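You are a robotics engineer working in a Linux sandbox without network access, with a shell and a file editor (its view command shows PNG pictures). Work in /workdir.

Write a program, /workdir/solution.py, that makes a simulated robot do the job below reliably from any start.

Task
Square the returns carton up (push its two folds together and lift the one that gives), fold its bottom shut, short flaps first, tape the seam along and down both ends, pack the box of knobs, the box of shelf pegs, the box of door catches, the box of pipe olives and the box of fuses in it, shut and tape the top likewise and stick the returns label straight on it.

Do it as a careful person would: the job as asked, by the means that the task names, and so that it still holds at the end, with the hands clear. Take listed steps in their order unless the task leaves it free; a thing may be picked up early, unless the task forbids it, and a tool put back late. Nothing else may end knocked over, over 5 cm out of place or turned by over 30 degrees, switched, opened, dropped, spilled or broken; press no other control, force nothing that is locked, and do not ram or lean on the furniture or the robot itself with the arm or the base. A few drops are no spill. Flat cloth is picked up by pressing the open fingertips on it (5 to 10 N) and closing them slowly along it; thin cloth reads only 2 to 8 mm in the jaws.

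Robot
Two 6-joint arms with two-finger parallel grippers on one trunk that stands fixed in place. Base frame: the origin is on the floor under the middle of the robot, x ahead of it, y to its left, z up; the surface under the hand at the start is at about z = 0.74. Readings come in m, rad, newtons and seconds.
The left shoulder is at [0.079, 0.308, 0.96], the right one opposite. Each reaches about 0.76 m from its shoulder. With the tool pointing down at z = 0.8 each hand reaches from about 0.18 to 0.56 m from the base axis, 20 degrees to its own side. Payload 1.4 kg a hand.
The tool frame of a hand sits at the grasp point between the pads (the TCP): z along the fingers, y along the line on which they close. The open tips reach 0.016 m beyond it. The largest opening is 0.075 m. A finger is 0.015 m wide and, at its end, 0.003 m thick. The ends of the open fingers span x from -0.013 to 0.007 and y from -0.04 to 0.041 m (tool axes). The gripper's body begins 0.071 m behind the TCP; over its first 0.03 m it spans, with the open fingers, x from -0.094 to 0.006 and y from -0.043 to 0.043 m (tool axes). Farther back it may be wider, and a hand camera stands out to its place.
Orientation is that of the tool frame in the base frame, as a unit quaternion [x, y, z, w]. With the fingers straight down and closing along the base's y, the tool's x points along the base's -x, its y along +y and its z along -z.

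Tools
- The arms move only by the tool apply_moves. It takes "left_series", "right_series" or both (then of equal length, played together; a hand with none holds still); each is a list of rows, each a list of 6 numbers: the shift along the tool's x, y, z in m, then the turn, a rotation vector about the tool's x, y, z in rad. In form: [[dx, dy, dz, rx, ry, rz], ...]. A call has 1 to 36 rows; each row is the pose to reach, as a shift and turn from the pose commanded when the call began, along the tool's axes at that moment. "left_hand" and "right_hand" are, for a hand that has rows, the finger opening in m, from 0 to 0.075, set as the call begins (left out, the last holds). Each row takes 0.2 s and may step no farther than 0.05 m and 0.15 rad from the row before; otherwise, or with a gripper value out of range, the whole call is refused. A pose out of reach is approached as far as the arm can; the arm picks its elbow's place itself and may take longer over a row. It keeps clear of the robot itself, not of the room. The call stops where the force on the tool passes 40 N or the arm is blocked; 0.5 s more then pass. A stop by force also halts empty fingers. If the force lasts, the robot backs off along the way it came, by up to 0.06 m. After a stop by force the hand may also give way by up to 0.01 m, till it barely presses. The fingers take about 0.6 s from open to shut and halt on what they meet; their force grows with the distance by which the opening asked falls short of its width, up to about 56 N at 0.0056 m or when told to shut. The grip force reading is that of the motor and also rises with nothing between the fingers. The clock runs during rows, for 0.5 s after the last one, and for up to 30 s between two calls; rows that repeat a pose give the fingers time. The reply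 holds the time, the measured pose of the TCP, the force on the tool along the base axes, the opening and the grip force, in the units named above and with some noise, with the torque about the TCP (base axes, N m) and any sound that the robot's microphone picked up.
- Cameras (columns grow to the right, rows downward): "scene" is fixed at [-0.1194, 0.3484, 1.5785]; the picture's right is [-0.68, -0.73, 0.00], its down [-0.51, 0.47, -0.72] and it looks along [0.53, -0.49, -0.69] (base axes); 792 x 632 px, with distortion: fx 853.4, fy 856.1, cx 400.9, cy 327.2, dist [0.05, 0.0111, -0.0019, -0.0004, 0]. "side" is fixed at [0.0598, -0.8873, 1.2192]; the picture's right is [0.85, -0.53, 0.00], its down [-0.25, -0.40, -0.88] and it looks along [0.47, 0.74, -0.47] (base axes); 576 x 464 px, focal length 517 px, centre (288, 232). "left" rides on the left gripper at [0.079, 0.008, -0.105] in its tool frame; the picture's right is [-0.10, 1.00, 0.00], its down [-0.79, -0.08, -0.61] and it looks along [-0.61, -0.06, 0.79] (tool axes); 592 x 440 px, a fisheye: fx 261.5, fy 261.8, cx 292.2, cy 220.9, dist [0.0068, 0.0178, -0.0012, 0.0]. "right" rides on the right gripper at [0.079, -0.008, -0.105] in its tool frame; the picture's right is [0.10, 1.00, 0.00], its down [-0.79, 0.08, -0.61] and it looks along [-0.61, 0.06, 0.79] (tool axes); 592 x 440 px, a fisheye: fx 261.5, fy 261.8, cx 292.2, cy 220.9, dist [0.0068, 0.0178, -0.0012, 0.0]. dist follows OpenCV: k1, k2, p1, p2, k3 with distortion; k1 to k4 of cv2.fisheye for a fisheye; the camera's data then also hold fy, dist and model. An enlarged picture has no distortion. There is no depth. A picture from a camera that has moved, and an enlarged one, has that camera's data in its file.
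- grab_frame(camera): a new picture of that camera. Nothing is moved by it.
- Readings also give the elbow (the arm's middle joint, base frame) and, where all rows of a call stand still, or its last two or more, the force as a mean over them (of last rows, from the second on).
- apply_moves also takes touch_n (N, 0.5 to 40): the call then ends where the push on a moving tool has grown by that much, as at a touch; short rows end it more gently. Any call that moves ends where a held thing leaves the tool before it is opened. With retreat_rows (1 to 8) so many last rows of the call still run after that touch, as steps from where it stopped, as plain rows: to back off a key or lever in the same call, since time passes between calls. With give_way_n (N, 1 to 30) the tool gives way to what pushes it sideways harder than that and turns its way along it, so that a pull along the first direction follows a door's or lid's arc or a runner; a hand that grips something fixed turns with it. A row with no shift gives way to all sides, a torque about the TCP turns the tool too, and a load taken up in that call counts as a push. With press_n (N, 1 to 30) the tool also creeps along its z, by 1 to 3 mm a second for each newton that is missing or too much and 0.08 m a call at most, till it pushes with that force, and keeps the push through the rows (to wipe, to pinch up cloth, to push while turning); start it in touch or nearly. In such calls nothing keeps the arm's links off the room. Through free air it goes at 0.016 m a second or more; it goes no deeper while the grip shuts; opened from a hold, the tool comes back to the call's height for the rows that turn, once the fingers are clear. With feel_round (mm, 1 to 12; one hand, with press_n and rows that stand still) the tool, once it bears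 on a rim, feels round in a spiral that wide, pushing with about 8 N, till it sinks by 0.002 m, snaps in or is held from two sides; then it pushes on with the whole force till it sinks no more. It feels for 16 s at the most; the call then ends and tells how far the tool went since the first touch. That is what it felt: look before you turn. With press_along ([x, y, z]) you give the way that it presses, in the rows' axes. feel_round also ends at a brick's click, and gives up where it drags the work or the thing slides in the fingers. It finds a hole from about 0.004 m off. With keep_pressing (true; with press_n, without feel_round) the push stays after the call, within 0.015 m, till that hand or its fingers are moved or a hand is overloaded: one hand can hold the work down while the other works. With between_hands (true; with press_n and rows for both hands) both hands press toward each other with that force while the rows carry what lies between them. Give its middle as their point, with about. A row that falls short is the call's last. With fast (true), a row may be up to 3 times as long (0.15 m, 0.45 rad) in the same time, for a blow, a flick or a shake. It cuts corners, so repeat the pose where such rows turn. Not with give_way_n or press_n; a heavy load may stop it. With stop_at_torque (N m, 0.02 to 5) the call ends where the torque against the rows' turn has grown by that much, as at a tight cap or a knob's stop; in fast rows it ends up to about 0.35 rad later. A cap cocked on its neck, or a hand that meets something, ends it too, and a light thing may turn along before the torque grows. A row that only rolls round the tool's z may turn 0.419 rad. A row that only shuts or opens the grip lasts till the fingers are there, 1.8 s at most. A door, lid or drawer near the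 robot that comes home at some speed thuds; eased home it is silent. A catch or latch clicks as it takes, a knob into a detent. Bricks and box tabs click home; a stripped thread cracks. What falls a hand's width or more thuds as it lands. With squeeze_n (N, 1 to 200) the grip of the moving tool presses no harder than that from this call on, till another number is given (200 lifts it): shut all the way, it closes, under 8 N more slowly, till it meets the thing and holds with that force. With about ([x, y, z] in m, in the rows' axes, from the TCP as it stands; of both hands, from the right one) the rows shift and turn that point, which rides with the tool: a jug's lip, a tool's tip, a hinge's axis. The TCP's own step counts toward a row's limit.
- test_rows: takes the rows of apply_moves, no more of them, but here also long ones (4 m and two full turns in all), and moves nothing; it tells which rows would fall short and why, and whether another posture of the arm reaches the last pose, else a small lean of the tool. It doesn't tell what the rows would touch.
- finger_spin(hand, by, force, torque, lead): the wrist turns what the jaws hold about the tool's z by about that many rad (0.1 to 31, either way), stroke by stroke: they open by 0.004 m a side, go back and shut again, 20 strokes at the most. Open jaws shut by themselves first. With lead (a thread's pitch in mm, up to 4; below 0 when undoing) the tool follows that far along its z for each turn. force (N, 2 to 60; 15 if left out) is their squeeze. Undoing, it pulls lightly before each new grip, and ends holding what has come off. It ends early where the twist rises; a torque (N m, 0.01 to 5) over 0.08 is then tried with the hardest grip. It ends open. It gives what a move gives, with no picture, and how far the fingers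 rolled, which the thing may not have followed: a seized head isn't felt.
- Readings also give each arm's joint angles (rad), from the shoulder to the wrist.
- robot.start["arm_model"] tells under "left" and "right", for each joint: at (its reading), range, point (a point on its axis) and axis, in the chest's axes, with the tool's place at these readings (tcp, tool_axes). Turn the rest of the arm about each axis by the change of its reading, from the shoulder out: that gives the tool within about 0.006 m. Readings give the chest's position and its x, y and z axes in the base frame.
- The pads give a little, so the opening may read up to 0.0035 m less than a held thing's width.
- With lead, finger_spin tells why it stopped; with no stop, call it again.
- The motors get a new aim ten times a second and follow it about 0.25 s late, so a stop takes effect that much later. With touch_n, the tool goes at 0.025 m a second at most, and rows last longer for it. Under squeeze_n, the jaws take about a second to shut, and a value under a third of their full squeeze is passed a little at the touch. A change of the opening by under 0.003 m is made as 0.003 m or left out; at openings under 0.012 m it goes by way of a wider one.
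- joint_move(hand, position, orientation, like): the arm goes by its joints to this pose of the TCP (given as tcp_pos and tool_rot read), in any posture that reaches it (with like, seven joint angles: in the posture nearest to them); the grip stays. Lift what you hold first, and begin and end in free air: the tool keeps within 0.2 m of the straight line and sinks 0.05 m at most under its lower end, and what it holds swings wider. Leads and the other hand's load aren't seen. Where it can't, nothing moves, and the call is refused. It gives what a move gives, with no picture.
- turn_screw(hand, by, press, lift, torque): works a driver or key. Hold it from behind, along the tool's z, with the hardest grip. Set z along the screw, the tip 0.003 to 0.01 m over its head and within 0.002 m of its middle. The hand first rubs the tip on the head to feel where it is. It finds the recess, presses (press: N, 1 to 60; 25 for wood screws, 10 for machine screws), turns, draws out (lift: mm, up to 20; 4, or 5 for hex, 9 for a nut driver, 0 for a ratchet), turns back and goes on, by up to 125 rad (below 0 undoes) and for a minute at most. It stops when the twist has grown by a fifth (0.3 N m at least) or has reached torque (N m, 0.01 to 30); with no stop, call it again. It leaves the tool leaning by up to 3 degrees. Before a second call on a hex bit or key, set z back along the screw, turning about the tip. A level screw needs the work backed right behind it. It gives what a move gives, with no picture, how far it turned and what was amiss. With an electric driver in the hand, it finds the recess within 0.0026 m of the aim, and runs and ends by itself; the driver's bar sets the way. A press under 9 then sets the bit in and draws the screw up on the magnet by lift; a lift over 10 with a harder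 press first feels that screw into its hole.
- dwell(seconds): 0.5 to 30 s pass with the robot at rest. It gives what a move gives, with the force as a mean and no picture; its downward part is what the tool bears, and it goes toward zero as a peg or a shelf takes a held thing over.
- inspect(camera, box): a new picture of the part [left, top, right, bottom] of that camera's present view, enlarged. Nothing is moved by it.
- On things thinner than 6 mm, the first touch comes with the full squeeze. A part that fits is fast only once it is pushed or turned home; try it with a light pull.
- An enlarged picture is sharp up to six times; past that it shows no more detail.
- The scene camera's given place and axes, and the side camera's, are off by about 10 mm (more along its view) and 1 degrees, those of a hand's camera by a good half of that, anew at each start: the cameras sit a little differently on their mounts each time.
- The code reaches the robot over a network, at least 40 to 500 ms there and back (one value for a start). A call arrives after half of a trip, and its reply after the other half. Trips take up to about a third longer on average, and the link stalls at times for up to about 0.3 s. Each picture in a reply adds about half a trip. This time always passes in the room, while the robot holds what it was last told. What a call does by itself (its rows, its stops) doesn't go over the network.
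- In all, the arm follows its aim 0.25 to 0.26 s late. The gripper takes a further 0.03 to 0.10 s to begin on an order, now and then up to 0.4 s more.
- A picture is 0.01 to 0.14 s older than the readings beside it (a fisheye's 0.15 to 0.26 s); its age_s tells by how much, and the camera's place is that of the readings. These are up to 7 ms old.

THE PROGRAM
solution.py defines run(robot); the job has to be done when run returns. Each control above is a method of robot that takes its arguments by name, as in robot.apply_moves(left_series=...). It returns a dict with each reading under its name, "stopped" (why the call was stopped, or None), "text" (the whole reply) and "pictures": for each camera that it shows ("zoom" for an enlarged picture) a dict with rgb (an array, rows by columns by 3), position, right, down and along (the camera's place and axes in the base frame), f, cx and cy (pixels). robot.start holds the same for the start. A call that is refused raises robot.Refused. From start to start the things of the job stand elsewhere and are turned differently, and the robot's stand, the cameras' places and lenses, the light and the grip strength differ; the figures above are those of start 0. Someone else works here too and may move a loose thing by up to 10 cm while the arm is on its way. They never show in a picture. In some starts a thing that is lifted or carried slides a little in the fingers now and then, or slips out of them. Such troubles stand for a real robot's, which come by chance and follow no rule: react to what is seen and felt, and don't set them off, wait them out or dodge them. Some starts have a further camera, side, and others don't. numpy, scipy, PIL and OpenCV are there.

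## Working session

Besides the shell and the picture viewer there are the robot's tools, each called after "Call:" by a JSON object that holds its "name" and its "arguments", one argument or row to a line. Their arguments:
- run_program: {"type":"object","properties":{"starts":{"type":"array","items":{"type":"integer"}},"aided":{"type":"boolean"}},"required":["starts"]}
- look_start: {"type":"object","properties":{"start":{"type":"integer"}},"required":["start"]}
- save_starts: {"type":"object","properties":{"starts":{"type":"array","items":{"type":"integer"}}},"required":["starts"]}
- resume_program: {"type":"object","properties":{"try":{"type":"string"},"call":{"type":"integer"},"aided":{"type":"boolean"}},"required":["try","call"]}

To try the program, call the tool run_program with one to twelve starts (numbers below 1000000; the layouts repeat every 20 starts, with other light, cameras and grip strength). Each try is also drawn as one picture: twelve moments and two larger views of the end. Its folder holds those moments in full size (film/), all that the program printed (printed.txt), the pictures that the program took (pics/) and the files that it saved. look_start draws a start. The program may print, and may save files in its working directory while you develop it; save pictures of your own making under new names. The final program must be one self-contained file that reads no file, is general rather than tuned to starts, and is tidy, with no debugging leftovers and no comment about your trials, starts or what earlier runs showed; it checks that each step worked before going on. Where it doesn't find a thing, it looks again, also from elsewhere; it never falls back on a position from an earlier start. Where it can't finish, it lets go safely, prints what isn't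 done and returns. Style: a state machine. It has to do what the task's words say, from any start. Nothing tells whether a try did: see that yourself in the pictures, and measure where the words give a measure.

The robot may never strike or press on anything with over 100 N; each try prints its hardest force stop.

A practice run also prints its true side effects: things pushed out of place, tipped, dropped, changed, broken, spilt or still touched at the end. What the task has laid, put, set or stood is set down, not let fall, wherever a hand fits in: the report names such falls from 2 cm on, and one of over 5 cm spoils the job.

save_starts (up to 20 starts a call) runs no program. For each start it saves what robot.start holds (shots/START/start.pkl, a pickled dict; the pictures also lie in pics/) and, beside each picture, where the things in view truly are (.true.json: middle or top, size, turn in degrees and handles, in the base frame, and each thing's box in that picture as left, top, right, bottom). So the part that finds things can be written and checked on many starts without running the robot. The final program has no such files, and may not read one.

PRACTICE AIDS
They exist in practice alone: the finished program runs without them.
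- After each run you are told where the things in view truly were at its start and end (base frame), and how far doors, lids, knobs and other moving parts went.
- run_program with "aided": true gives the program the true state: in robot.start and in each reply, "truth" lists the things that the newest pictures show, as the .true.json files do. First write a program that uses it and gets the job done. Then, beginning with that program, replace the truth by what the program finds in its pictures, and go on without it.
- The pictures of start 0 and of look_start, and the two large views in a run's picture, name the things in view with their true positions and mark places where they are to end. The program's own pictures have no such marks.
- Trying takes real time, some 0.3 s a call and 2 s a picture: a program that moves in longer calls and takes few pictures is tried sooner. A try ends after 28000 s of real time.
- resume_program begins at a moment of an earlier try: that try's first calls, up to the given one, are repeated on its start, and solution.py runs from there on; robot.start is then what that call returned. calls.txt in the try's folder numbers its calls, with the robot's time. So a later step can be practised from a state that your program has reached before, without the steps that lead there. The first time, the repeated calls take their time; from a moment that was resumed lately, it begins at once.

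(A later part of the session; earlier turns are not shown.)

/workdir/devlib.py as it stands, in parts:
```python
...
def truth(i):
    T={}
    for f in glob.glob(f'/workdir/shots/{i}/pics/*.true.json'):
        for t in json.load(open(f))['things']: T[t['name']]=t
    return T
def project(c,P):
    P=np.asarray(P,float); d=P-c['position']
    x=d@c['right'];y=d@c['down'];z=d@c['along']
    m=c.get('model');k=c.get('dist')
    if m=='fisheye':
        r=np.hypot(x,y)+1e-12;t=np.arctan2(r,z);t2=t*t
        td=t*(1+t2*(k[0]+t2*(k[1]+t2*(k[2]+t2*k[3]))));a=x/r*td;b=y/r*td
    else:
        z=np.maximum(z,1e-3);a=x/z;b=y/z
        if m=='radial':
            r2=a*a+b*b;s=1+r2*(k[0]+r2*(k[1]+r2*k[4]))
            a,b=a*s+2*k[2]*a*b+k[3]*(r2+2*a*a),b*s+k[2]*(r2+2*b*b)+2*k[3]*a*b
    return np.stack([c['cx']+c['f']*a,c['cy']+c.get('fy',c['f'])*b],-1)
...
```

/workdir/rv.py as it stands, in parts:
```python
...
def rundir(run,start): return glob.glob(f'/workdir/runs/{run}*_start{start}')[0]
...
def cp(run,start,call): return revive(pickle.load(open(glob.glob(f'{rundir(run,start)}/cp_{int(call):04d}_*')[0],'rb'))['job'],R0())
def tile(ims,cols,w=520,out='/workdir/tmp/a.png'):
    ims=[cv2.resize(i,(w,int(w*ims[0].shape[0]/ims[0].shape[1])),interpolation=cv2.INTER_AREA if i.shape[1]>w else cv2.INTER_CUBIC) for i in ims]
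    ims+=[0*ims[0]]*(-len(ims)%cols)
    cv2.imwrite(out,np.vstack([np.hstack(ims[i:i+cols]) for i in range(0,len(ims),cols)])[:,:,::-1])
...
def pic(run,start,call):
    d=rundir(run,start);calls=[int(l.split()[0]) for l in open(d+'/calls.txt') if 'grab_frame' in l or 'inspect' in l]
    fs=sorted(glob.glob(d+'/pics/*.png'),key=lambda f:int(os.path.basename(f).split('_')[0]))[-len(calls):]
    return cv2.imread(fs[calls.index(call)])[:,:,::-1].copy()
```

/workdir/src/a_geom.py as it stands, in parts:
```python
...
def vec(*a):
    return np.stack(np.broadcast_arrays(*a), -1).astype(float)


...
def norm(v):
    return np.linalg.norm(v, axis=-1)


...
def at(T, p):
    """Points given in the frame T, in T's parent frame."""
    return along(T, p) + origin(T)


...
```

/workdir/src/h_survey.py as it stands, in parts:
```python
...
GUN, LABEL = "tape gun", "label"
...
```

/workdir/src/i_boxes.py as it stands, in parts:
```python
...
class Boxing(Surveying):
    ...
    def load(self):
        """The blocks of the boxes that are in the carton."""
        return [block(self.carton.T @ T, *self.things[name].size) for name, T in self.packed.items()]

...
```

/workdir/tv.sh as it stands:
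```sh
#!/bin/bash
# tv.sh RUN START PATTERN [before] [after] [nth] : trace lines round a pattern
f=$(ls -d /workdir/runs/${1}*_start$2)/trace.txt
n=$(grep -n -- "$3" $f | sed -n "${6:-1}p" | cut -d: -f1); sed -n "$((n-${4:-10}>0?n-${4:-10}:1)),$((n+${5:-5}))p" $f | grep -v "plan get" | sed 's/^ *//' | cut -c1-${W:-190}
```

View /workdir/tmp/a.png

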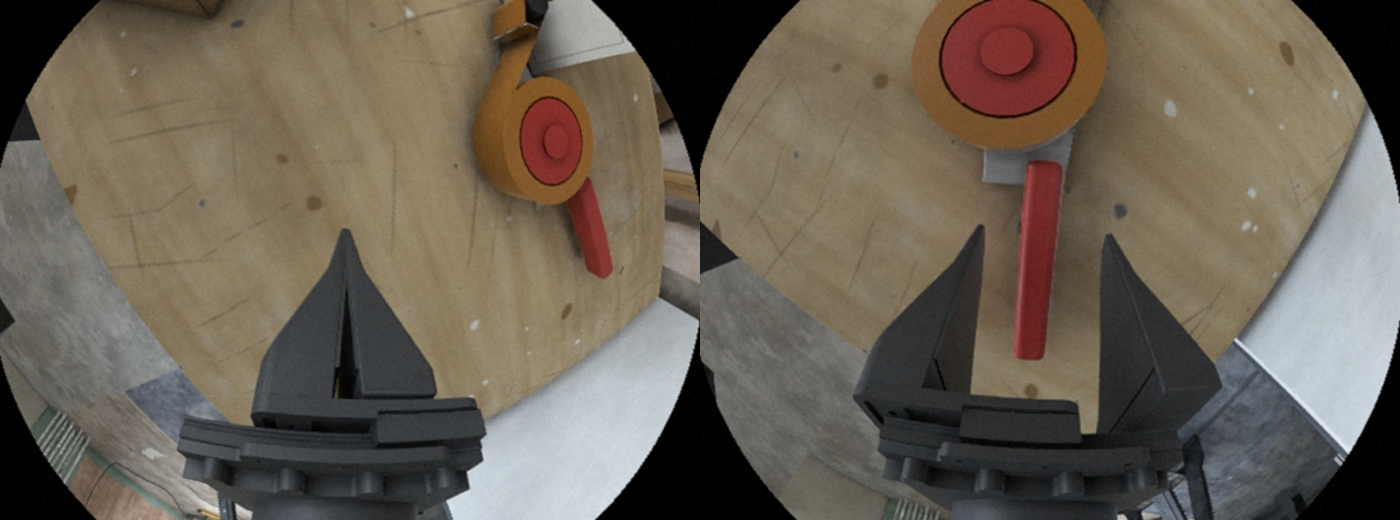

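```bash
cd /workdir; cat > tmp/v1.py <<'E'
from rv import *
ims=[]
import json
for s in (3,7,12,16):
    for cam in ('right','side'):
        f=f'shots/{s}/pics/000_{cam}.png'
        if not os.path.exists(f): continue
        t=json.load(open(f.replace('.png','.true.json')))
        t=t if isinstance(t,list) else t.get('things',t)
        for th in t:
            if 'gun' in str(th.get('name')):
                l,tp,r,b=[int(v) for v in th['box']]
                im=cv2.imread(f)[:,:,::-1]; c=((l+r)//2,(tp+b)//2); h=max(r-l,b-tp)//2+8
                crop=cv2.getRectSubPix(np.ascontiguousarray(im),(2*h,2*h),c); ims.append(cv2.resize(crop,(460,460),interpolation=cv2.INTER_CUBIC))
a=pic('073',268,679); ims.append(cv2.resize(a[0:240,340:580],(460,460),interpolation=cv2.INTER_CUBIC))
print(len(ims))
tile(ims[-6:],3,460)
E
./py tmp/v1.py; ls runs/073_start268/pics | head -30 | tr '\n' ' '
```

```text
1
000_left.json 000_left.png 000_right.json 000_right.png 000_scene.json 000_scene.png 000_side.json 000_side.png 001_scene.json 001_scene.png 006_left.json 006_left.png 007_right.json 007_right.png 014_left.json 014_left.png 015_right.json 015_right.png 022_left.json 022_left.png 023_right.json 023_right.png 028_left.json 028_left.png 029_right.json 029_right.png 033_left.json 033_left.png 034_right.json 034_right.png 
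```

View /workdir/tmp/a.png

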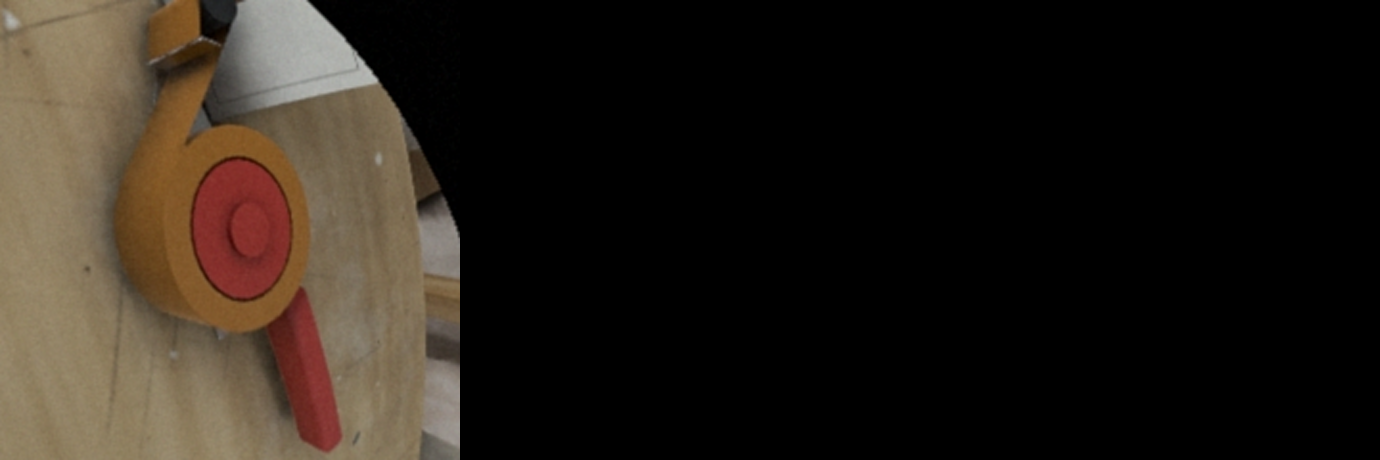

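```bash
cd /workdir; cat > tmp/v1.py <<'E'
from rv import *
ims=[]
for s in (268,269,273,274,275,281,282,287):
    d=rundir('073',s)
    job=cp('073',s,int(os.path.basename(glob.glob(d+'/cp_*_CLEAR.pkl')[0]).split('_')[1]))
    gun=job.things[GUN]
    import json
    best_=None
    for f in sorted(glob.glob(d+'/pics/0[0-5]*_right.png')+glob.glob(d+'/pics/000_side.png')):
        j=json.load(open(f.replace('.png','.json')))
        p=at(gun.T,vec(-0.04,0.02,0.02))-np.array(j['position'])
        c=np.array([p@j['right'],p@j['down'],p@j['along']])
        if c[2]<0.05: continue
        r=np.hypot(c[0],c[1]); th=np.arctan2(r,c[2]); F=j.get('f') or j.get('fx')
        uv=np.array([j['cx'],j['cy']])+F*(th if 'right' in f else r/c[2])*c[:2]/r
        sc=F/norm(p)
        if 50<uv[1]<390 and 80<uv[0]<510 and (best_ is None or sc>best_[0]): best_=(sc,f,uv)
    if best_:
        sc,f,uv=best_; h=int(sc*0.1); im=cv2.imread(f)[:,:,::-1]
        ims.append(cv2.resize(cv2.getRectSubPix(np.ascontiguousarray(im),(2*h,2*h),tuple(uv)),(380,380),interpolation=cv2.INTER_CUBIC))
tile(ims,4,380)
E
./py tmp/v1.py
```

```text
(no output)
```

View /workdir/tmp/a.png

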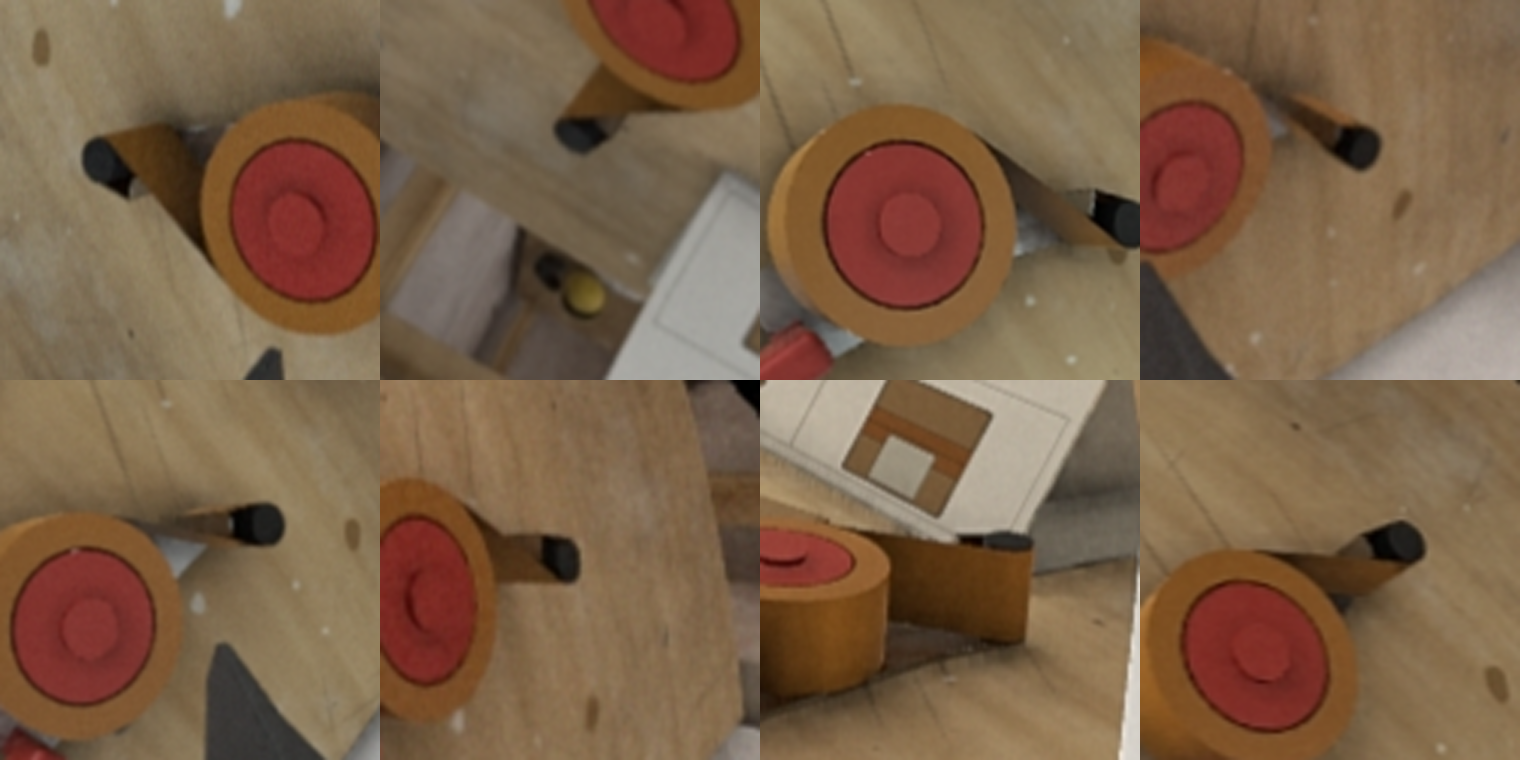

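```bash
cd /workdir; cat src/z_dev.py; cat mk.sh; grep -n "def tip_at" -A6 src/*.py; grep -n "def aimed" -A8 src/*.py; grep -n "^TIP\|^STRETCHED\|^SHOULDER" src/*.py
```

```text
# ---- development only -------------------------------------------------------
np.set_printoptions(suppress=True, linewidth=200)
def dev_start():
    m = re.search(r"start(\d+)", os.getcwd()); return int(m.group(1)) if m else -1
def plain(o):
    if isinstance(o, enum.Enum): return ("@enum", o.name)
    if isinstance(o, dict): return ("@dict", [(plain(k), plain(v)) for k, v in o.items()])
    if isinstance(o, (list, tuple)): return ("@list" if isinstance(o, list) else "@tuple", [plain(v) for v in o])
    if globals().get(type(o).__name__) is type(o) and type(o).__name__ != "Rotation":
        return ("@obj", type(o).__name__, {k: plain(v) for k, v in o.__dict__.items() if k not in ("robot", "mishaps", "motion", "tone", "rgb", "views_seen", "reply", "last", "truth") and not (k == "arms" and isinstance(o, Eyes))})
    return o
def unplain(o):
    if not isinstance(o, tuple): return o
    if o[0] == "@enum": return State[o[1].replace("LABEL", "PEEL")]
    if o[0] == "@dict": return {unplain(k): unplain(v) for k, v in o[1]}
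    if o[0] == "@obj":
        x = object.__new__(globals()[o[1]]); x.__dict__.update({k: unplain(v) for k, v in o[2].items()}); return x
    return (list if o[0] == "@list" else tuple)(unplain(v) for v in o[1])
def dev_truth(self):
    T = getattr(self.eyes, "truth", {})
    c = T.get("returns carton")
    if not c: return ""
    return f" TRUE {c['centre']} yaw {c['yaw']} tilt {c['tilt']} " + " ".join("".join(w[0] for w in n.split()[2:]) + f"={t['now']:.0f}" for n, t in T.items() if "now" in t and "carton" in n and abs(t["now"]) > 3)
def show(self, label, views, fit):
    if fit is None: return note(f"  see {label}: nothing")
    t = fit.thing
    s = f"  see {label} [{self.calls()}] {'+'.join(v.camera[:2] for v in views)} share {fit.share:.2f} m {fit.merit:.2f} n {fit.count} " + "/".join(f"{(m > 0.3).mean():.2f}" if len(m) else "-" for m in fit.met)
    if isinstance(t, Carton):
        s += f" p {origin(t.T).round(3)} wall {origin(t.wall(3)).round(3)} yaw {deg(yaw_of(axis(t.T, 0))):.1f} up {axis(t.T, 2)[2]:.2f} corner {deg(t.corner):.0f} flaps {[round(deg(t.flaps[1, k])) for k in range(4)]}" + ("" if label in ("learn", "flat") else dev_truth(self))
    else:
        s += f" p {at(t.T, GUN_MIDDLE if isinstance(t, Gun) else NOWHERE).round(3)} yaw {deg(yaw_of(axis(t.T, 0))):.1f}"
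        for n, k in getattr(self.eyes, "truth", {}).items():
            if n.split()[-1] in label.split() and "carton" not in n: s += f" TRUE {k.get('centre')} {k.get('yaw')} {k.get('tilt')}"
    note(s)
    os.makedirs("see", exist_ok=True)
    name = f"see/{self.calls():04d}_{len(os.listdir('see')):03d}_{label.split(' shown')[0].replace(' ', '_')}"
    shown = [v for v in views if True][-4:] if len(views) != len(fit.cameras) else views
    ims = []
    for v in views[:16]:
        match = [T for T in fit.cameras if gap(T, v.T)[0] < 0.06 and gap(T, v.T)[1] < 0.25]
        if not match: continue
        T0, v.T = v.T, min(match, key=lambda T: gap(T, v.T)[0] + gap(T, v.T)[1])
        im = v.rgb.copy(); O = Outline(v, t, self.screens("carton") if isinstance(t, Carton) else (), spacing=6)
        for p, k in zip(O.uv, O.met()): cv2.circle(im, tuple((p * 16).astype(int)), 18, (0, 255, 0) if k > 0.3 else (255, 0, 255), -1, cv2.LINE_AA, 4)
        v.T = T0
        ims.append(cv2.resize(im, (528, 420), interpolation=cv2.INTER_AREA))
    if ims: cv2.imwrite(name + ".jpg", np.hstack(ims[:4])[:, :, ::-1])
    if len(views) <= 4:
        with open(name + ".pkl", "wb") as f:
            pickle.dump({"job": plain(self), "views": plain(views), "fit": plain(t), "images": [cv2.imencode(".jpg", v.rgb, [cv2.IMWRITE_JPEG_QUALITY, 97, cv2.IMWRITE_JPEG_SAMPLING_FACTOR, cv2.IMWRITE_JPEG_SAMPLING_FACTOR_444])[1] for v in views]}, f)
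def checkpoint(self):
    t = getattr(self, "reply", self.robot.start)["time_s"]
    note(f"=== {self.state.name} call {self.calls()} t={t:.1f} real {time.time() - T_REAL:.0f}")
    with open(f"cp_{self.calls():04d}_{self.state.name}.pkl", "wb") as f: pickle.dump({"t": t, "call": self.calls(), "job": plain(self)}, f)
    return self.state.name in STOP
def dump(self, views):
    with open("survey.pkl", "wb") as f:
        pickle.dump({"job": plain(self), "views": plain(views), "images": [cv2.imencode(".jpg", v.rgb, [cv2.IMWRITE_JPEG_QUALITY, 97, cv2.IMWRITE_JPEG_SAMPLING_FACTOR, cv2.IMWRITE_JPEG_SAMPLING_FACTOR_444])[1] for v in views]}, f)
    if DUMP_ONLY: raise SystemExit
Job.show, Job.checkpoint, Job.dump = show, checkpoint, dump
T_REAL = time.time()
def revive(data, robot):
    job = unplain(data); job.robot = robot; job.__dict__.setdefault("taped", None); job.mishaps = Trouble, robot.Refused, ValueError, LookupError; job.eyes.motion, job.eyes.arms = job, job.arms
    return job
def run(robot):
    import traceback
    robot.no_side = dev_start() // 20 % 2 == 1 and NO_SIDE
    job = None
    if robot.start["time_s"] > 0:
        found = []
        for f in glob.glob(f"/workdir/runs/{RESUME}*_start{dev_start()}/cp_*.pkl"):
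            call = int(os.path.basename(f).split("_")[1])
            try: t = [float(l.split()[1]) for l in open(os.path.dirname(f) + "/calls.txt") if l.split()[0] == str(call)]
            except OSError: continue
            if t and abs(t[0] - robot.start["time_s"]) < 2.5: found.append(f)
        f = max(found); d = pickle.load(open(f, "rb"))
        job = revive(d["job"], robot); job.base = d["call"]; job.tries = dict.fromkeys(State, 0); note("resumed", f)
    else: job = Job(robot)
    try: (EXPERIMENT or Job.run)(job)
    except SystemExit: pass
    except Exception: note("!!! CRASH", traceback.format_exc()); raise
STOP, NO_SIDE, EXPERIMENT, RESUME, DUMP_ONLY = (), True, None, "", False
#!/bin/bash
# mk.sh ['python lines to append']  -> solution.py = library + dev helpers + settings
cd /workdir; cat src/*.py > solution.py; printf '%s\n' "$@" >> solution.py; python3 -m py_compile solution.py
src/a_geom.py:314:def tip_at(p, R):
src/a_geom.py-315-    """The tool's pose with its fingertips at p."""
src/a_geom.py-316-    return pose(p - R @ TIP, R)
src/a_geom.py:178:def aimed(yaw, lean, roll=0.0):
src/a_geom.py-179-    """Tool axes that point down, lean out toward yaw and are rolled about the fingers."""
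src/a_geom.py-180-    return rot(Z, yaw) @ rot(Y, math.pi - lean) @ rot(Z, roll)
src/a_geom.py-181-
src/a_geom.py-182-
src/a_geom.py-183-# ----------------------------------------------------------------------------
src/a_geom.py-184-# The arms' kinematics. Joints: yaw, shoulder, elbow, wrist pitch, wrist yaw, roll,
src/a_geom.py-185-# counted alike for both arms.
src/a_geom.py-186-# ----------------------------------------------------------------------------
src/a_geom.py:189:SHOULDER = {"left": vec(0.06, 0.3, 0.96), "right": vec(0.06, -0.3, 0.96)}
src/a_geom.py:190:SHOULDER_OUT, UPPER_ARM, FOREARM, FOREARM_BEND, WRIST_LINK = 0.02, 0.264, 0.2522, 0.2401, 0.074
src/a_geom.py:194:STRETCHED = 0.55
src/a_geom.py:198:TIP = vec(0, 0, 0.016)
```

```bash
cd /workdir; grep -nE "!!!|  tape |label off" runs/073_start273/trace.txt | cut -c1-200; W=190 ./tv.sh 073 273 "out of reach" 8 4 | cut -c1-260
```

```text
337:  tape 99999999999999999999999999999999999999999999999999999999988?
339:  tape 7666665555
341:  tape 9999999999
402:!!! TROUBLE PACK right hand out of reach, approached as far as the arm can
681:!!! TROUBLE TOP_TAPE stopped in row 5 (right hand): the arm was blocked
685:!!! in recovery ease_off stopped in row 3 (right hand): the arm was blocked
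687:!!! in recovery set_down stopped in row 6 (right hand): the arm was blocked
749:!!! TROUBLE TOP_TAPE the roller has left the seam
819:!!! TROUBLE TOP_TAPE the roller has left the seam
888:!!! TROUBLE TOP_TAPE the roller has left the seam
955:!!! TROUBLE TOP_TAPE stopped in row 5 (right hand): the arm was blocked
959:!!! in recovery ease_off stopped in row 3 (right hand): the arm was blocked
961:!!! in recovery set_down stopped in row 6 (right hand): the arm was blocked
1077:  tape 555667777777666666666666777788899999999999999999999999999999
1079:  tape 9999999999
1081:  tape 9999999999
1134:  label off [-0.001  0.    -0.001] 0.7
[422] t=525.7 r p=[498,-171,934] e=[-1,1,-5] a=0 F=[3,0,0] w=52
see packed knobs [423] ri share 1.00 m 1.05 n 30 1.00 p [ 0.495 -0.125  0.765] yaw -49.5 TRUE [0.495, -0.124, 0.765] 132.0 0
=== PACK call 423 t=525.7 real 984
packing shelf pegs 0.112 (9, np.float64(0.001108786980550218))
[425] t=531.5 r p=[334,52,841] e=[0,1,3] a=1 F=[1,0,0] w=71
see confirm shelf pegs [427] sc+ri share 0.97 m 1.03 n 40 0.97 p [0.332 0.058 0.754] yaw 51.8 TRUE [0.332, 0.053, 0.755] 52.0 0
[428] t=532.9 r p=[333,61,811] e=[1,3,3] a=1 F=[0,0,1] w=71
[429] t=533.9 r p=[331,58,806] e=[-1,0,-2] a=0 F=[0,0,1] w=71
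[430] t=535.1 r p=[330,57,773] e=[-2,-2,5] a=0 F=[1,0,1] w=71 | right hand out of reach, approached as far as the arm can: row 3 (row 3: the arm would meet the other arm; short by 0.006 m an
!!! TROUBLE PACK right hand out of reach, approached as far as the arm can
[433] t=536.8 l p=[279,75,971] e=[0,0,0] a=0 F=[1,-1,1] w=0 r p=[331,56,772] e=[0,0,0] a=0 F=[0,1,0] w=71
[434] t=538.0 r p=[331,56,772] e=[0,0,0] a=0 F=[0,2,-1] w=71
[435] t=539.2 r p=[330,55,819] e=[0,-2,-4] a=1 F=[0,1,-2] w=71
```

```bash
cd /workdir; sed -n '640,752p' runs/073_start273/trace.txt | cut -c1-210 | sed 's/ TRUE.*yaw/ T yaw/'
```

```text
    [702] t=864.3 r p=[476,-644,766] e=[-1,1,-1] a=0 F=[-1,0,0] w=54
    [703] t=865.9 r p=[476,-643,764] e=[0,1,-3] a=1 F=[0,-1,2] w=22/53
    [704] t=867.3 r p=[467,-645,806] e=[-1,4,-10] a=1 F=[-1,1,-5] w=22/53
  taping [105] [35] 0.011 | 0.015 [-0.07 -0.  ] [ 0.42 -0.   -0.91] | 0.018 [-0.06   0.064] [ 0.61 -0.73 -0.31] | 0.016 [-0.07   0.048] [ 0.6  -0.72 -0.34]
  plan tape the carton where it stands: 0.0170 (1 of 1)
    [706] t=872.6 r p=[603,-425,938] e=[0,0,0] a=0 F=[4,-2,-3] w=22/53
    [708] t=874.5 r p=[626,-344,957] e=[-2,1,-11] a=2 F=[1,0,-5] w=22/53
    [710] t=876.6 l p=[413,-94,934] e=[-1,0,3] a=0 q=0.74/0.73 F=[-2,4,-1] w=74
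  see watch [712] sc+le share 0.96 m 0.96 n 455 0.99/0.94 p [ 0.464 -0.153  0.793] wall [ 0.398 -0.209  0.793] yaw -50.0 up 1.00 corner 90 flaps [91, 48, 88, 50] T yaw -50.0 tilt 90 lt
    [713] t=877.9 l p=[413,-94,923] e=[-2,0,-2] a=0 q=0.79/0.79 F=[0,0,0] w=74
    [714] t=878.9 l p=[416,-95,928] e=[1,-1,2] a=0 q=0.77/0.77 F=[-3,2,0] w=74
    [715] t=882.5 l p=[414,-94,861] e=[-1,1,2] a=0 F=[-4,3,20] w=74
  see watch [717] sc+le share 0.93 m 0.93 n 245 0.94/0.91 p [ 0.465 -0.153  0.794] wall [ 0.399 -0.209  0.794] yaw -49.9 up 1.00 corner 91 flaps [90, 89, 90, 90] T yaw -50.0 tilt 90 lt
  hold aside 0.0005
    [718] t=884.6 l p=[417,-94,861] e=[2,0,2] a=0 F=[-3,3,15] w=30/5
  see gauge [721] sc+le+ri share 0.71 m 0.71 n 173 0.49/0.86 p [ 0.625 -0.342  0.904] yaw 134.5
  roller in hand off by [ 1.9  2.7 -1.5]
  see watch [723] sc+le share 0.92 m 0.92 n 262 0.98/0.86 p [ 0.465 -0.154  0.795] wall [ 0.399 -0.21   0.794] yaw -50.0 up 1.00 corner 91 flaps [90, 90, 90, 90] T yaw -50.0 tilt 90 lt
    [724] t=886.5 r p=[611,-329,965] e=[1,1,-7] a=1 F=[4,-1,-3] w=22/53
    [725] t=887.5 r p=[610,-329,971] e=[0,0,-1] a=0 F=[2,-1,-4] w=22/53
    [726] t=888.7 r p=[598,-317,973] e=[-1,-1,1] a=0 F=[3,-2,-4] w=22/53 | heard: rip
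    roller [131.  -1.   1.] 1 False
    [727] t=889.9 l p=[417,-94,861] e=[2,0,2] a=1 F=[-2,2,17] w=30/5 r p=[599,-318,973] e=[-1,-1,1] a=1 F=[1,-2,-5] w=22/53
    roller [134.  -1.  -0.] 1 False
    [728] t=891.1 l p=[417,-94,861] e=[2,0,2] a=1 F=[-2,2,16] w=30/4 r p=[600,-318,973] e=[1,-1,1] a=1 F=[5,-5,-5] w=22/53
    roller [136.  -0.  -0.] 1 False
    [729] t=893.1 r p=[600,-318,1011] e=[0,-1,-1] a=1 F=[4,-5,-7] w=22/53 | heard: rip
    roller [136.  -1.  37.] 2 False
    roller [136.  -1.  37.] 2 False
    [730] t=894.8 l p=[417,-94,861] e=[2,0,2] a=1 F=[1,0,17] w=30/4 r p=[597,-317,1010] e=[-3,0,1] a=0 F=[4,-2,-3] w=22/53
    [731] t=897.1 r p=[562,-278,1059] e=[-4,-1,1] a=1 F=[4,-1,-2] w=22/53
    [732] t=898.2 r p=[565,-278,1060] e=[-1,0,3] a=0 F=[-1,0,-4] w=22/52
    [733] t=899.2 r p=[566,-278,1060] e=[-1,0,3] a=1 F=[-4,0,-5] w=22/53
    [734] t=900.4 r p=[565,-277,1045] e=[-2,1,3] a=1 F=[1,0,-3] w=22/53
    roller [112.   0.  61.] 0 False
    [735] t=902.0 r p=[572,-283,1043] e=[1,-1,1] a=1 F=[-1,1,4] w=22/53 | heard: rip
    [736] t=903.8 r p=[540,-246,1051] e=[5,-6,2] a=3 F=[2,-2,4] w=22/53
    roller [102.   2.  62.] 1 False
    [737] t=905.8 r p=[496,-199,1052] e=[2,-6,2] a=3 F=[2,-2,5] w=22/53 | heard: rip
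    roller [62. -3. 63.] 2 False
    [738] t=907.9 r p=[501,-199,1046] e=[-3,3,-4] a=0 F=[-1,-1,0] w=22/52 | stopped: stopped in row 5 (right hand): the arm was blocked; the commanded pose is now the measured one
!!! TROUBLE TOP_TAPE stopped in row 5 (right hand): the arm was blocked
    [741] t=910.3 l p=[417,-94,860] e=[0,0,0] a=0 F=[-2,3,-1] w=29 r p=[502,-200,1049] e=[-1,0,-2] a=1 F=[-2,0,-5] w=22/53
    [742] t=911.5 l p=[417,-94,860] e=[0,0,0] a=0 F=[-2,2,0] w=29
    [743] t=913.2 l p=[408,-84,915] e=[0,0,-4] a=1 F=[0,-1,0] w=29 r p=[493,-201,1081] e=[-9,-2,-29] a=7 F=[0,0,-3] w=22/53 | stopped: stopped in row 3 (right hand): the arm was blocked; the commanded pose is n
!!! in recovery ease_off stopped in row 3 (right hand): the arm was blocked
    [746] t=917.2 r p=[481,-203,1052] e=[-15,-2,-35] a=8 F=[0,0,-4] w=22/52 | stopped: stopped in row 6 (right hand): the arm was blocked; the commanded pose is now the measured one
!!! in recovery set_down stopped in row 6 (right hand): the arm was blocked
=== TOP_TAPE call 748 t=918.8 real 1727
    [749] t=920.6 r p=[482,-203,1050] e=[-2,0,-9] a=2 F=[0,0,-3] w=22/53
    [751] t=922.9 l p=[377,53,1050] e=[3,1,-1] a=0 F=[3,-2,1] w=29
    [753] t=928.1 r p=[504,-608,1081] e=[0,0,0] a=0 F=[-1,2,-4] w=22/53 | heard: snap
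    [755] t=930.7 r p=[459,-650,819] e=[-7,0,0] a=1 F=[0,2,-4] w=22/53
    [756] t=931.9 r p=[471,-645,779] e=[-4,1,1] a=1 F=[0,0,-3] w=22/53
    [757] t=932.9 r p=[473,-645,769] e=[-3,1,1] a=1 F=[-1,0,-3] w=22/53
    [758] t=934.1 r p=[473,-647,768] e=[-2,0,0] a=0 F=[0,0,0] w=50
    [759] t=935.7 r p=[463,-651,835] e=[0,0,-4] a=1 F=[0,0,-1] w=50
  see confirm tape gun [761] sc+ri share 0.90 m 0.90 n 116 0.90 p [ 0.516 -0.62   0.765] yaw 20.3 TRUE [0.519, -0.613, 0.769] 20.0 0
    [763] t=939.4 l p=[403,63,1050] e=[0,1,-1] a=1 F=[2,-1,2] w=29 r p=[404,-258,1028] e=[-3,-2,0] a=0 F=[1,-1,0] w=50
  see watch [766] sc+le+ri share 0.57 m 0.57 n 546 0.56/0.46/0.68 p [ 0.464 -0.152  0.794] wall [ 0.4   -0.21   0.793] yaw -50.0 up 1.00 corner 92 flaps [93, 65, 84, 44] T yaw -50.0 ti
  see seek [767] sc+le+ri share 0.57 m 0.57 n 546 0.56/0.46/0.68 p [ 0.464 -0.152  0.794] wall [ 0.4   -0.21   0.793] yaw -50.0 up 1.00 corner 92 flaps [93, 65, 84, 44] T yaw -50.0 til
  see unfold [767] sc+le+ri share 0.67 m 0.67 n 485 0.65/0.54/0.80 p [ 0.464 -0.153  0.792] wall [ 0.399 -0.21   0.792] yaw -50.0 up 1.00 corner 91 flaps [23, 87, 88, 43] T yaw -50.0 t
=== TOP_TAPE call 767 t=939.4 real 1771
  see watch [770] sc+le+ri share 0.68 m 0.68 n 562 0.67/0.55/0.82 p [ 0.465 -0.153  0.792] wall [ 0.399 -0.21   0.791] yaw -50.1 up 1.00 corner 91 flaps [23, 88, 87, 44] T yaw -50.0 ti
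  see unfold [770] sc+le+ri share 0.71 m 0.71 n 534 0.73/0.58/0.81 p [ 0.465 -0.152  0.792] wall [ 0.399 -0.209  0.792] yaw -50.0 up 1.00 corner 91 flaps [113, 89, 87, 44] T yaw -50.0 
  taping [105] [35] 0.011 | 0.016 [-0.07  0.  ] [ 0.42  0.   -0.91] | 0.016 [-0.04   0.064] [ 0.69 -0.58 -0.42] | 0.016 [-0.07   0.048] [ 0.6  -0.72 -0.34]
    [772] t=950.7 r p=[462,-656,838] e=[2,-4,2] a=1 F=[-1,0,1] w=54
  see confirm tape gun [774] sc+ri share 0.88 m 0.88 n 113 0.88 p [ 0.516 -0.62   0.765] yaw 20.3 TRUE [0.519, -0.613, 0.769] 20.0 0
    [775] t=952.1 r p=[466,-652,807] e=[0,-1,0] a=0 F=[0,1,0] w=54
    [776] t=953.4 r p=[472,-647,767] e=[-1,1,0] a=0 F=[-2,3,2] w=54
    [777] t=954.8 r p=[472,-647,766] e=[-1,0,-1] a=0 F=[-2,1,1] w=22/53
    [778] t=956.2 r p=[464,-649,810] e=[0,2,-6] a=1 F=[-1,0,-5] w=22/53
  taping [105] [35] 0.011 | 0.016 [-0.07  0.  ] [ 0.42  0.   -0.91] | 0.016 [-0.04   0.064] [ 0.69 -0.58 -0.42] | 0.016 [-0.07   0.048] [ 0.6  -0.72 -0.34]
  plan tape the carton where it stands: 0.0167 (1 of 1)
    [780] t=961.7 r p=[604,-428,938] e=[0,0,0] a=0 F=[3,-3,-5] w=22/53
    [782] t=963.7 r p=[627,-343,959] e=[0,1,-9] a=2 F=[4,-2,-4] w=22/53
    [784] t=966.2 l p=[411,-90,932] e=[-4,3,1] a=1 q=0.79/0.75 F=[-2,3,-1] w=75
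  see watch [786] sc+le share 0.68 m 0.68 n 465 0.72/0.64 p [ 0.465 -0.153  0.793] wall [ 0.399 -0.209  0.792] yaw -50.1 up 1.00 corner 91 flaps [113, 90, 87, 47] T yaw -50.0 tilt 90 l
  see seek [787] sc+le share 0.68 m 0.68 n 465 0.72/0.64 p [ 0.465 -0.153  0.793] wall [ 0.399 -0.209  0.792] yaw -50.1 up 1.00 corner 91 flaps [113, 90, 87, 47] T yaw -50.0 tilt 90 lt
  see unfold [787] sc+le share 0.80 m 0.80 n 201 0.85/0.76 p [ 0.465 -0.153  0.794] wall [ 0.399 -0.209  0.793] yaw -50.0 up 1.00 corner 91 flaps [113, 88, 88, 74] T yaw -50.0 tilt 90 
    [788] t=968.9 l p=[414,-95,929] e=[-1,-1,4] a=1 q=0.80/0.79 F=[1,-1,0] w=75
    [789] t=969.9 l p=[414,-92,921] e=[-1,2,-5] a=1 q=0.80/0.77 F=[-2,3,-1] w=75
    [790] t=970.9 l p=[416,-95,927] e=[1,-1,1] a=0 q=0.77/0.76 F=[-1,-1,0] w=75
    [791] t=974.3 l p=[405,-83,862] e=[-11,11,2] a=3 F=[-1,3,24] w=75
  see watch [793] sc+le share 0.90 m 0.90 n 255 0.92/0.89 p [ 0.465 -0.153  0.794] wall [ 0.399 -0.21   0.793] yaw -50.0 up 1.00 corner 91 flaps [90, 89, 90, 89] T yaw -50.0 tilt 90 lt
  hold aside 0.0006
    [794] t=976.4 l p=[409,-88,861] e=[-6,6,2] a=2 F=[-1,2,21] w=29/5
  see gauge [797] sc+le+ri share 0.70 m 0.68 n 171 0.46/0.85 p [ 0.626 -0.34   0.907] yaw 118.1
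  roller in hand off by [ -0.    1.8 -13. ]
  see watch [799] sc+le share 0.88 m 0.88 n 253 0.93/0.82 p [ 0.465 -0.153  0.795] wall [ 0.399 -0.21   0.794] yaw -50.1 up 1.00 corner 91 flaps [90, 90, 90, 89] T yaw -50.0 tilt 90 lt
    [800] t=978.4 r p=[608,-326,961] e=[-3,2,-9] a=2 F=[0,0,-5] w=22/53
    [801] t=979.4 r p=[610,-327,969] e=[-1,1,-2] a=1 F=[3,-1,-4] w=22/53
    [802] t=980.6 r p=[600,-314,970] e=[0,0,-1] a=0 F=[3,-2,-4] w=22/53
    roller [130.  -1.  -1.] 0 False
    [803] t=981.8 l p=[409,-88,861] e=[-6,6,2] a=2 F=[-2,2,21] w=29/5 r p=[601,-315,969] e=[1,-1,-1] a=1 F=[1,-1,-5] w=22/53
    roller [134.  -0.  -2.] 0 False
    [804] t=983.0 l p=[409,-88,861] e=[-6,6,2] a=2 F=[-3,2,20] w=29/4 r p=[603,-316,970] e=[2,-2,0] a=1 F=[7,-6,-3] w=22/53 | heard: rip
    roller [137.   1.  -2.] 1 False
    [805] t=985.0 r p=[603,-316,1010] e=[3,-1,-1] a=1 F=[7,-6,-4] w=22/53 | heard: rip
    roller [137.   1.  38.] 2 False
    roller [137.   1.  38.] 2 False
    [806] t=986.6 l p=[409,-89,861] e=[-6,5,2] a=2 F=[-2,1,18] w=29/5 r p=[599,-315,1009] e=[-1,0,1] a=0 F=[2,-2,-4] w=22/53
    [807] t=989.0 r p=[564,-277,1056] e=[-3,-1,0] a=1 F=[5,-2,-3] w=22/53
    [808] t=990.0 r p=[567,-276,1057] e=[0,0,2] a=0 F=[1,-1,-3] w=22/53
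    [809] t=991.2 r p=[568,-275,1044] e=[0,1,4] a=1 F=[1,-1,-3] w=22/52
    roller [113.   1.  62.] 0 False
    [810] t=992.8 r p=[574,-296,1017] e=[2,-14,-25] a=6 F=[1,-2,-3] w=22/53 | heard: rip
    [811] t=994.6 r p=[545,-270,1017] e=[9,-31,-31] a=9 F=[5,-3,-2] w=22/53
    roller [134. -32.  30.] 1 False
!!! TROUBLE TOP_TAPE the roller has left the seam
    [812] t=996.2 l p=[409,-87,860] e=[0,1,-2] a=0 F=[2,-2,4] w=28 r p=[544,-271,1015] e=[-2,-1,-2] a=0 F=[-1,0,-5] w=22/53 | heard: snap
    [813] t=997.5 l p=[409,-87,860] e=[0,1,-2] a=0 F=[2,-2,2] w=28
    [814] t=998.7 l p=[411,-89,915] e=[1,-1,-6] a=0 q=0.80/0.79 F=[-3,3,-2] w=28 r p=[568,-300,1063] e=[-1,2,6] a=1 F=[-3,2,-5] w=22/53
```

```bash
cd /workdir; sed -n '732,748p' runs/073_start273/calls.txt | cut -c1-260; sed -n 183,314p src/a_geom.py
```

```text
732 899.2 s apply_moves
733 900.4 s apply_moves
734 902.0 s apply_moves
735 903.8 s apply_moves
736 905.8 s apply_moves
737 907.9 s apply_moves
738 908.7 s joint_move
739 909.5 s joint_move
740 910.3 s apply_moves
741 911.5 s apply_moves
742 913.2 s apply_moves
743 914.0 s joint_move
744 914.9 s joint_move
745 917.2 s apply_moves
746 918.0 s joint_move
747 918.8 s joint_move
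748 920.6 s apply_moves
# ----------------------------------------------------------------------------
# The arms' kinematics. Joints: yaw, shoulder, elbow, wrist pitch, wrist yaw, roll,
# counted alike for both arms.
# ----------------------------------------------------------------------------
HANDS = ("left", "right")
OTHER = {"left": "right", "right": "left"}
SHOULDER = {"left": vec(0.06, 0.3, 0.96), "right": vec(0.06, -0.3, 0.96)}
SHOULDER_OUT, UPPER_ARM, FOREARM, FOREARM_BEND, WRIST_LINK = 0.02, 0.264, 0.2522, 0.2401, 0.074
WRIST_TO_TCP = vec(0.044, 0, 0.1663)
JOINT_LOW = vec(-2.58, -1.535, 0.34, -1.535, -1.42, -2.059)
JOINT_HIGH = vec(2.58, 2.059, 3.054, 1.535, 1.42, 2.059)
STRETCHED = 0.55
STIFFNESS = vec(80, 80, 80, 10, 10, 10)
FRICTION_LAG = vec(4, 10, 10, 7, 7, 5) / 1000
OPEN = 0.075
TIP = vec(0, 0, 0.016)
HAND_CAMERA = pose((0.079, 0, -0.105), axes(vec(-0.61, 0, 0.79), x=Y))

HAND_BALLS = np.array([(-0.044, 0, -0.166, 0.036), (-0.044, 0, -0.128, 0.034), (-0.044, 0, -0.092, 0.036),
                       (0.085, 0, -0.115, 0.022), (0.05, 0, -0.11, 0.011), (0.02, 0, -0.105, 0.011)]
                      + [(x, y, -0.083, 0.02) for x in (-0.076, -0.012) for y in (-0.026, 0.026)])
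FINGER_BALLS = np.repeat([(-0.052, 0.01, -0.056, 0.018), (-0.032, 0.008, -0.036, 0.014), (-0.01, 0.01, -0.052, 0.016),
                          (-0.008, 0.007, -0.026, 0.012), (-0.006, 0.004, -0.006, 0.009), (-0.003, 0.002, 0.009, 0.007)],
                         2, axis=0)
FOREARM_BALLS = np.array([(0.027, y, 0.051, 0.05) for y in (-0.035, 0.035)]
                         + [(x, 0, 0.06, 0.036) for x in (0.086, 0.12, 0.155, 0.19)] + [(0.245, 0, 0.06, 0.048)])
FORE, BODY, CAMERA, FINGERS, TIPS = (slice(*s) for s in ((6, 13), (15, 25), (18, 21), (25, 37), (31, 37)))
NO_BALLS = np.zeros((0, 4))


def own_weight(Q):
    """The torques that an arm's weight puts on its joints."""
    _, upper, elbow, wrist, sway, _ = np.moveaxis(Q, -1, 0)
    pitch = upper + elbow + wrist
    at_wrist = (0.93 + 0.57 * np.cos(sway)) * np.sin(pitch)
    at_elbow = at_wrist + 5 * np.sin(upper + elbow - FOREARM_BEND)
    return vec(0, at_elbow + 8.3 * np.sin(upper), at_elbow, at_wrist, 0.57 * np.sin(sway) * np.cos(pitch), 0)


class Linkage:
    """Where an arm truly is for its joints' readings. Its errors are those of its stand (a shift and a tilt),
    of its six readings and of its camera's mount (a shift and a turn along the tool's axes), and how much
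    its large and its small joints give beyond their motors."""

    def __init__(self, hand, errors=np.zeros(19)):
        self.base = pose(SHOULDER[hand] + errors[:3], rot((*errors[3:5], 0)))
        self.offset, self.mount, self.give = errors[5:11], errors[11:17], np.repeat(errors[17:], 3)

    def sag(self, Q):
        return self.offset + self.give / STIFFNESS * own_weight(Q)

    def chain(self, Q):
        """A point on each joint's axis, the axes, and the tool's pose."""
        q = np.moveaxis(Q + self.sag(Q), -1, 0)
        B = self.base[:3, :3]
        out, across, up = heading(q[0]) @ B.T, heading(q[0] + math.pi / 2) @ B.T, B[:, 2]

        def link(angle):
            return times(np.sin(angle), out) + times(np.cos(angle), up)

        pitch = q[1] + q[2] + q[3]
        shoulder = origin(self.base) + SHOULDER_OUT * out
        elbow = shoulder + UPPER_ARM * link(q[1])
        wrist = elbow + FOREARM * link(q[1] + q[2] - FOREARM_BEND)
        ahead, under = link(pitch), link(pitch + math.pi / 2)
        centre = wrist + WRIST_LINK * ahead
        z = times(np.cos(q[4]), ahead) - times(np.sin(q[4]), across)
        side = np.cross(z, under)
        x = times(np.cos(q[5]), under) + times(np.sin(q[5]), side)
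        R = columns(x, np.cross(z, x), z)
        points = np.stack(np.broadcast_arrays(origin(self.base), shoulder, elbow, wrist, centre, centre), -2)
        turns = np.stack(np.broadcast_arrays(up, across, across, across, under, z), -2)
        return points, turns, pose(centre + R @ WRIST_TO_TCP, R)

    def forward(self, Q):
        return self.chain(Q)[2]

    def torques(self, Q, wrench):
        """The joints' torques for a force and a torque at the TCP."""
        points, turns, T = self.chain(Q)
        force, torque = wrench[..., None, :3], wrench[..., None, 3:]
        return dot(turns, torque + np.cross(origin(T)[..., None, :] - points, force))

    def step(self, Q, nudge):
        """A small turn of the joints that gives a small shift and turn of the tool, as far as that is cheap."""
        weights = vec(1, 1, 1, 0.15, 0.15, 0.15)
        J = self.torques(Q, np.diag(weights))
        return J.T @ np.linalg.solve(J @ J.T + 0.035 ** 2 * np.eye(6), weights * nudge)

    def inverse(self, T):
        """Elbow-up readings for a tool pose, and how far (rad) they stay from their limits."""
        T = inv(self.base) @ T
        cx, cy, cz = np.moveaxis(at(T, -WRIST_TO_TCP), -1, 0)
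        yaw = np.arctan2(cy, cx)
        out = times(np.cos(yaw), T[..., 0, :3]) + times(np.sin(yaw), T[..., 1, :3])
        across = times(np.cos(yaw), T[..., 1, :3]) - times(np.sin(yaw), T[..., 0, :3])
        pitch = (np.arctan2(out[..., 2], T[..., 2, 2]) + 0.5) % (2 * math.pi) - 0.5
        r = np.hypot(cx, cy) - SHOULDER_OUT - WRIST_LINK * np.sin(pitch)
        h = cz - WRIST_LINK * np.cos(pitch)
        cos_bend = (r * r + h * h - UPPER_ARM ** 2 - FOREARM ** 2) / (2 * UPPER_ARM * FOREARM)
        bend = np.arccos(np.clip(cos_bend, -1, 1))
        upper = np.arctan2(r, h) - np.arctan2(FOREARM * np.sin(bend), UPPER_ARM + FOREARM * np.cos(bend))
        Q = vec(yaw, upper, bend + FOREARM_BEND, pitch - upper - bend - FOREARM_BEND,
                np.arcsin(np.clip(-across[..., 2], -1, 1)), np.arctan2(across[..., 0], across[..., 1]))
        Q = Q - self.sag(Q - self.sag(Q - self.offset))
        spare = np.minimum(Q - JOINT_LOW, JOINT_HIGH - Q)
        spare[..., 2] = np.minimum(spare[..., 2], 4 * (0.995 - cos_bend))
        return Q, spare.min(-1)

    def camera(self, Q, mounted=HAND_CAMERA):
        return self.forward(Q) @ nudged(mounted, self.mount)

    def balls(self, Q, width, held=NO_BALLS):
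        """Middles and radii of the balls that stand for the arm and for what it holds."""
        points, turns, T = self.chain(Q)
        shoulder, elbow, wrist, centre = np.moveaxis(points[..., 1:5, :], -2, 0)
        across, under = turns[..., 1, :], turns[..., 4, :]
        line = unit(wrist - elbow)
        forearm = pose(elbow, columns(line, across, np.cross(line, across)) @ rot(Y, FOREARM_BEND))
        fingers = FINGER_BALLS + (0, width / 2, 0, 0)
        fingers[1::2, 1] *= -1
        tool = np.vstack([HAND_BALLS, fingers, held])
        middles = [np.stack([shoulder + (elbow - shoulder) * s for s in np.linspace(0, 1, 6)], -2),
                   all_at(forearm, FOREARM_BALLS[:, :3]),
                   np.stack([centre - 0.062 * under, 0.35 * wrist + 0.65 * centre - 0.015 * under], -2), all_at(T, tool[:, :3])]
        return np.concatenate(middles, -2), np.concatenate([[0.042] * 5, [0.047], FOREARM_BALLS[:, 3], [0.038, 0.04], tool[:, 3]])


AS_READ = {hand: Linkage(hand) for hand in HANDS}


def tip_at(p, R):
```

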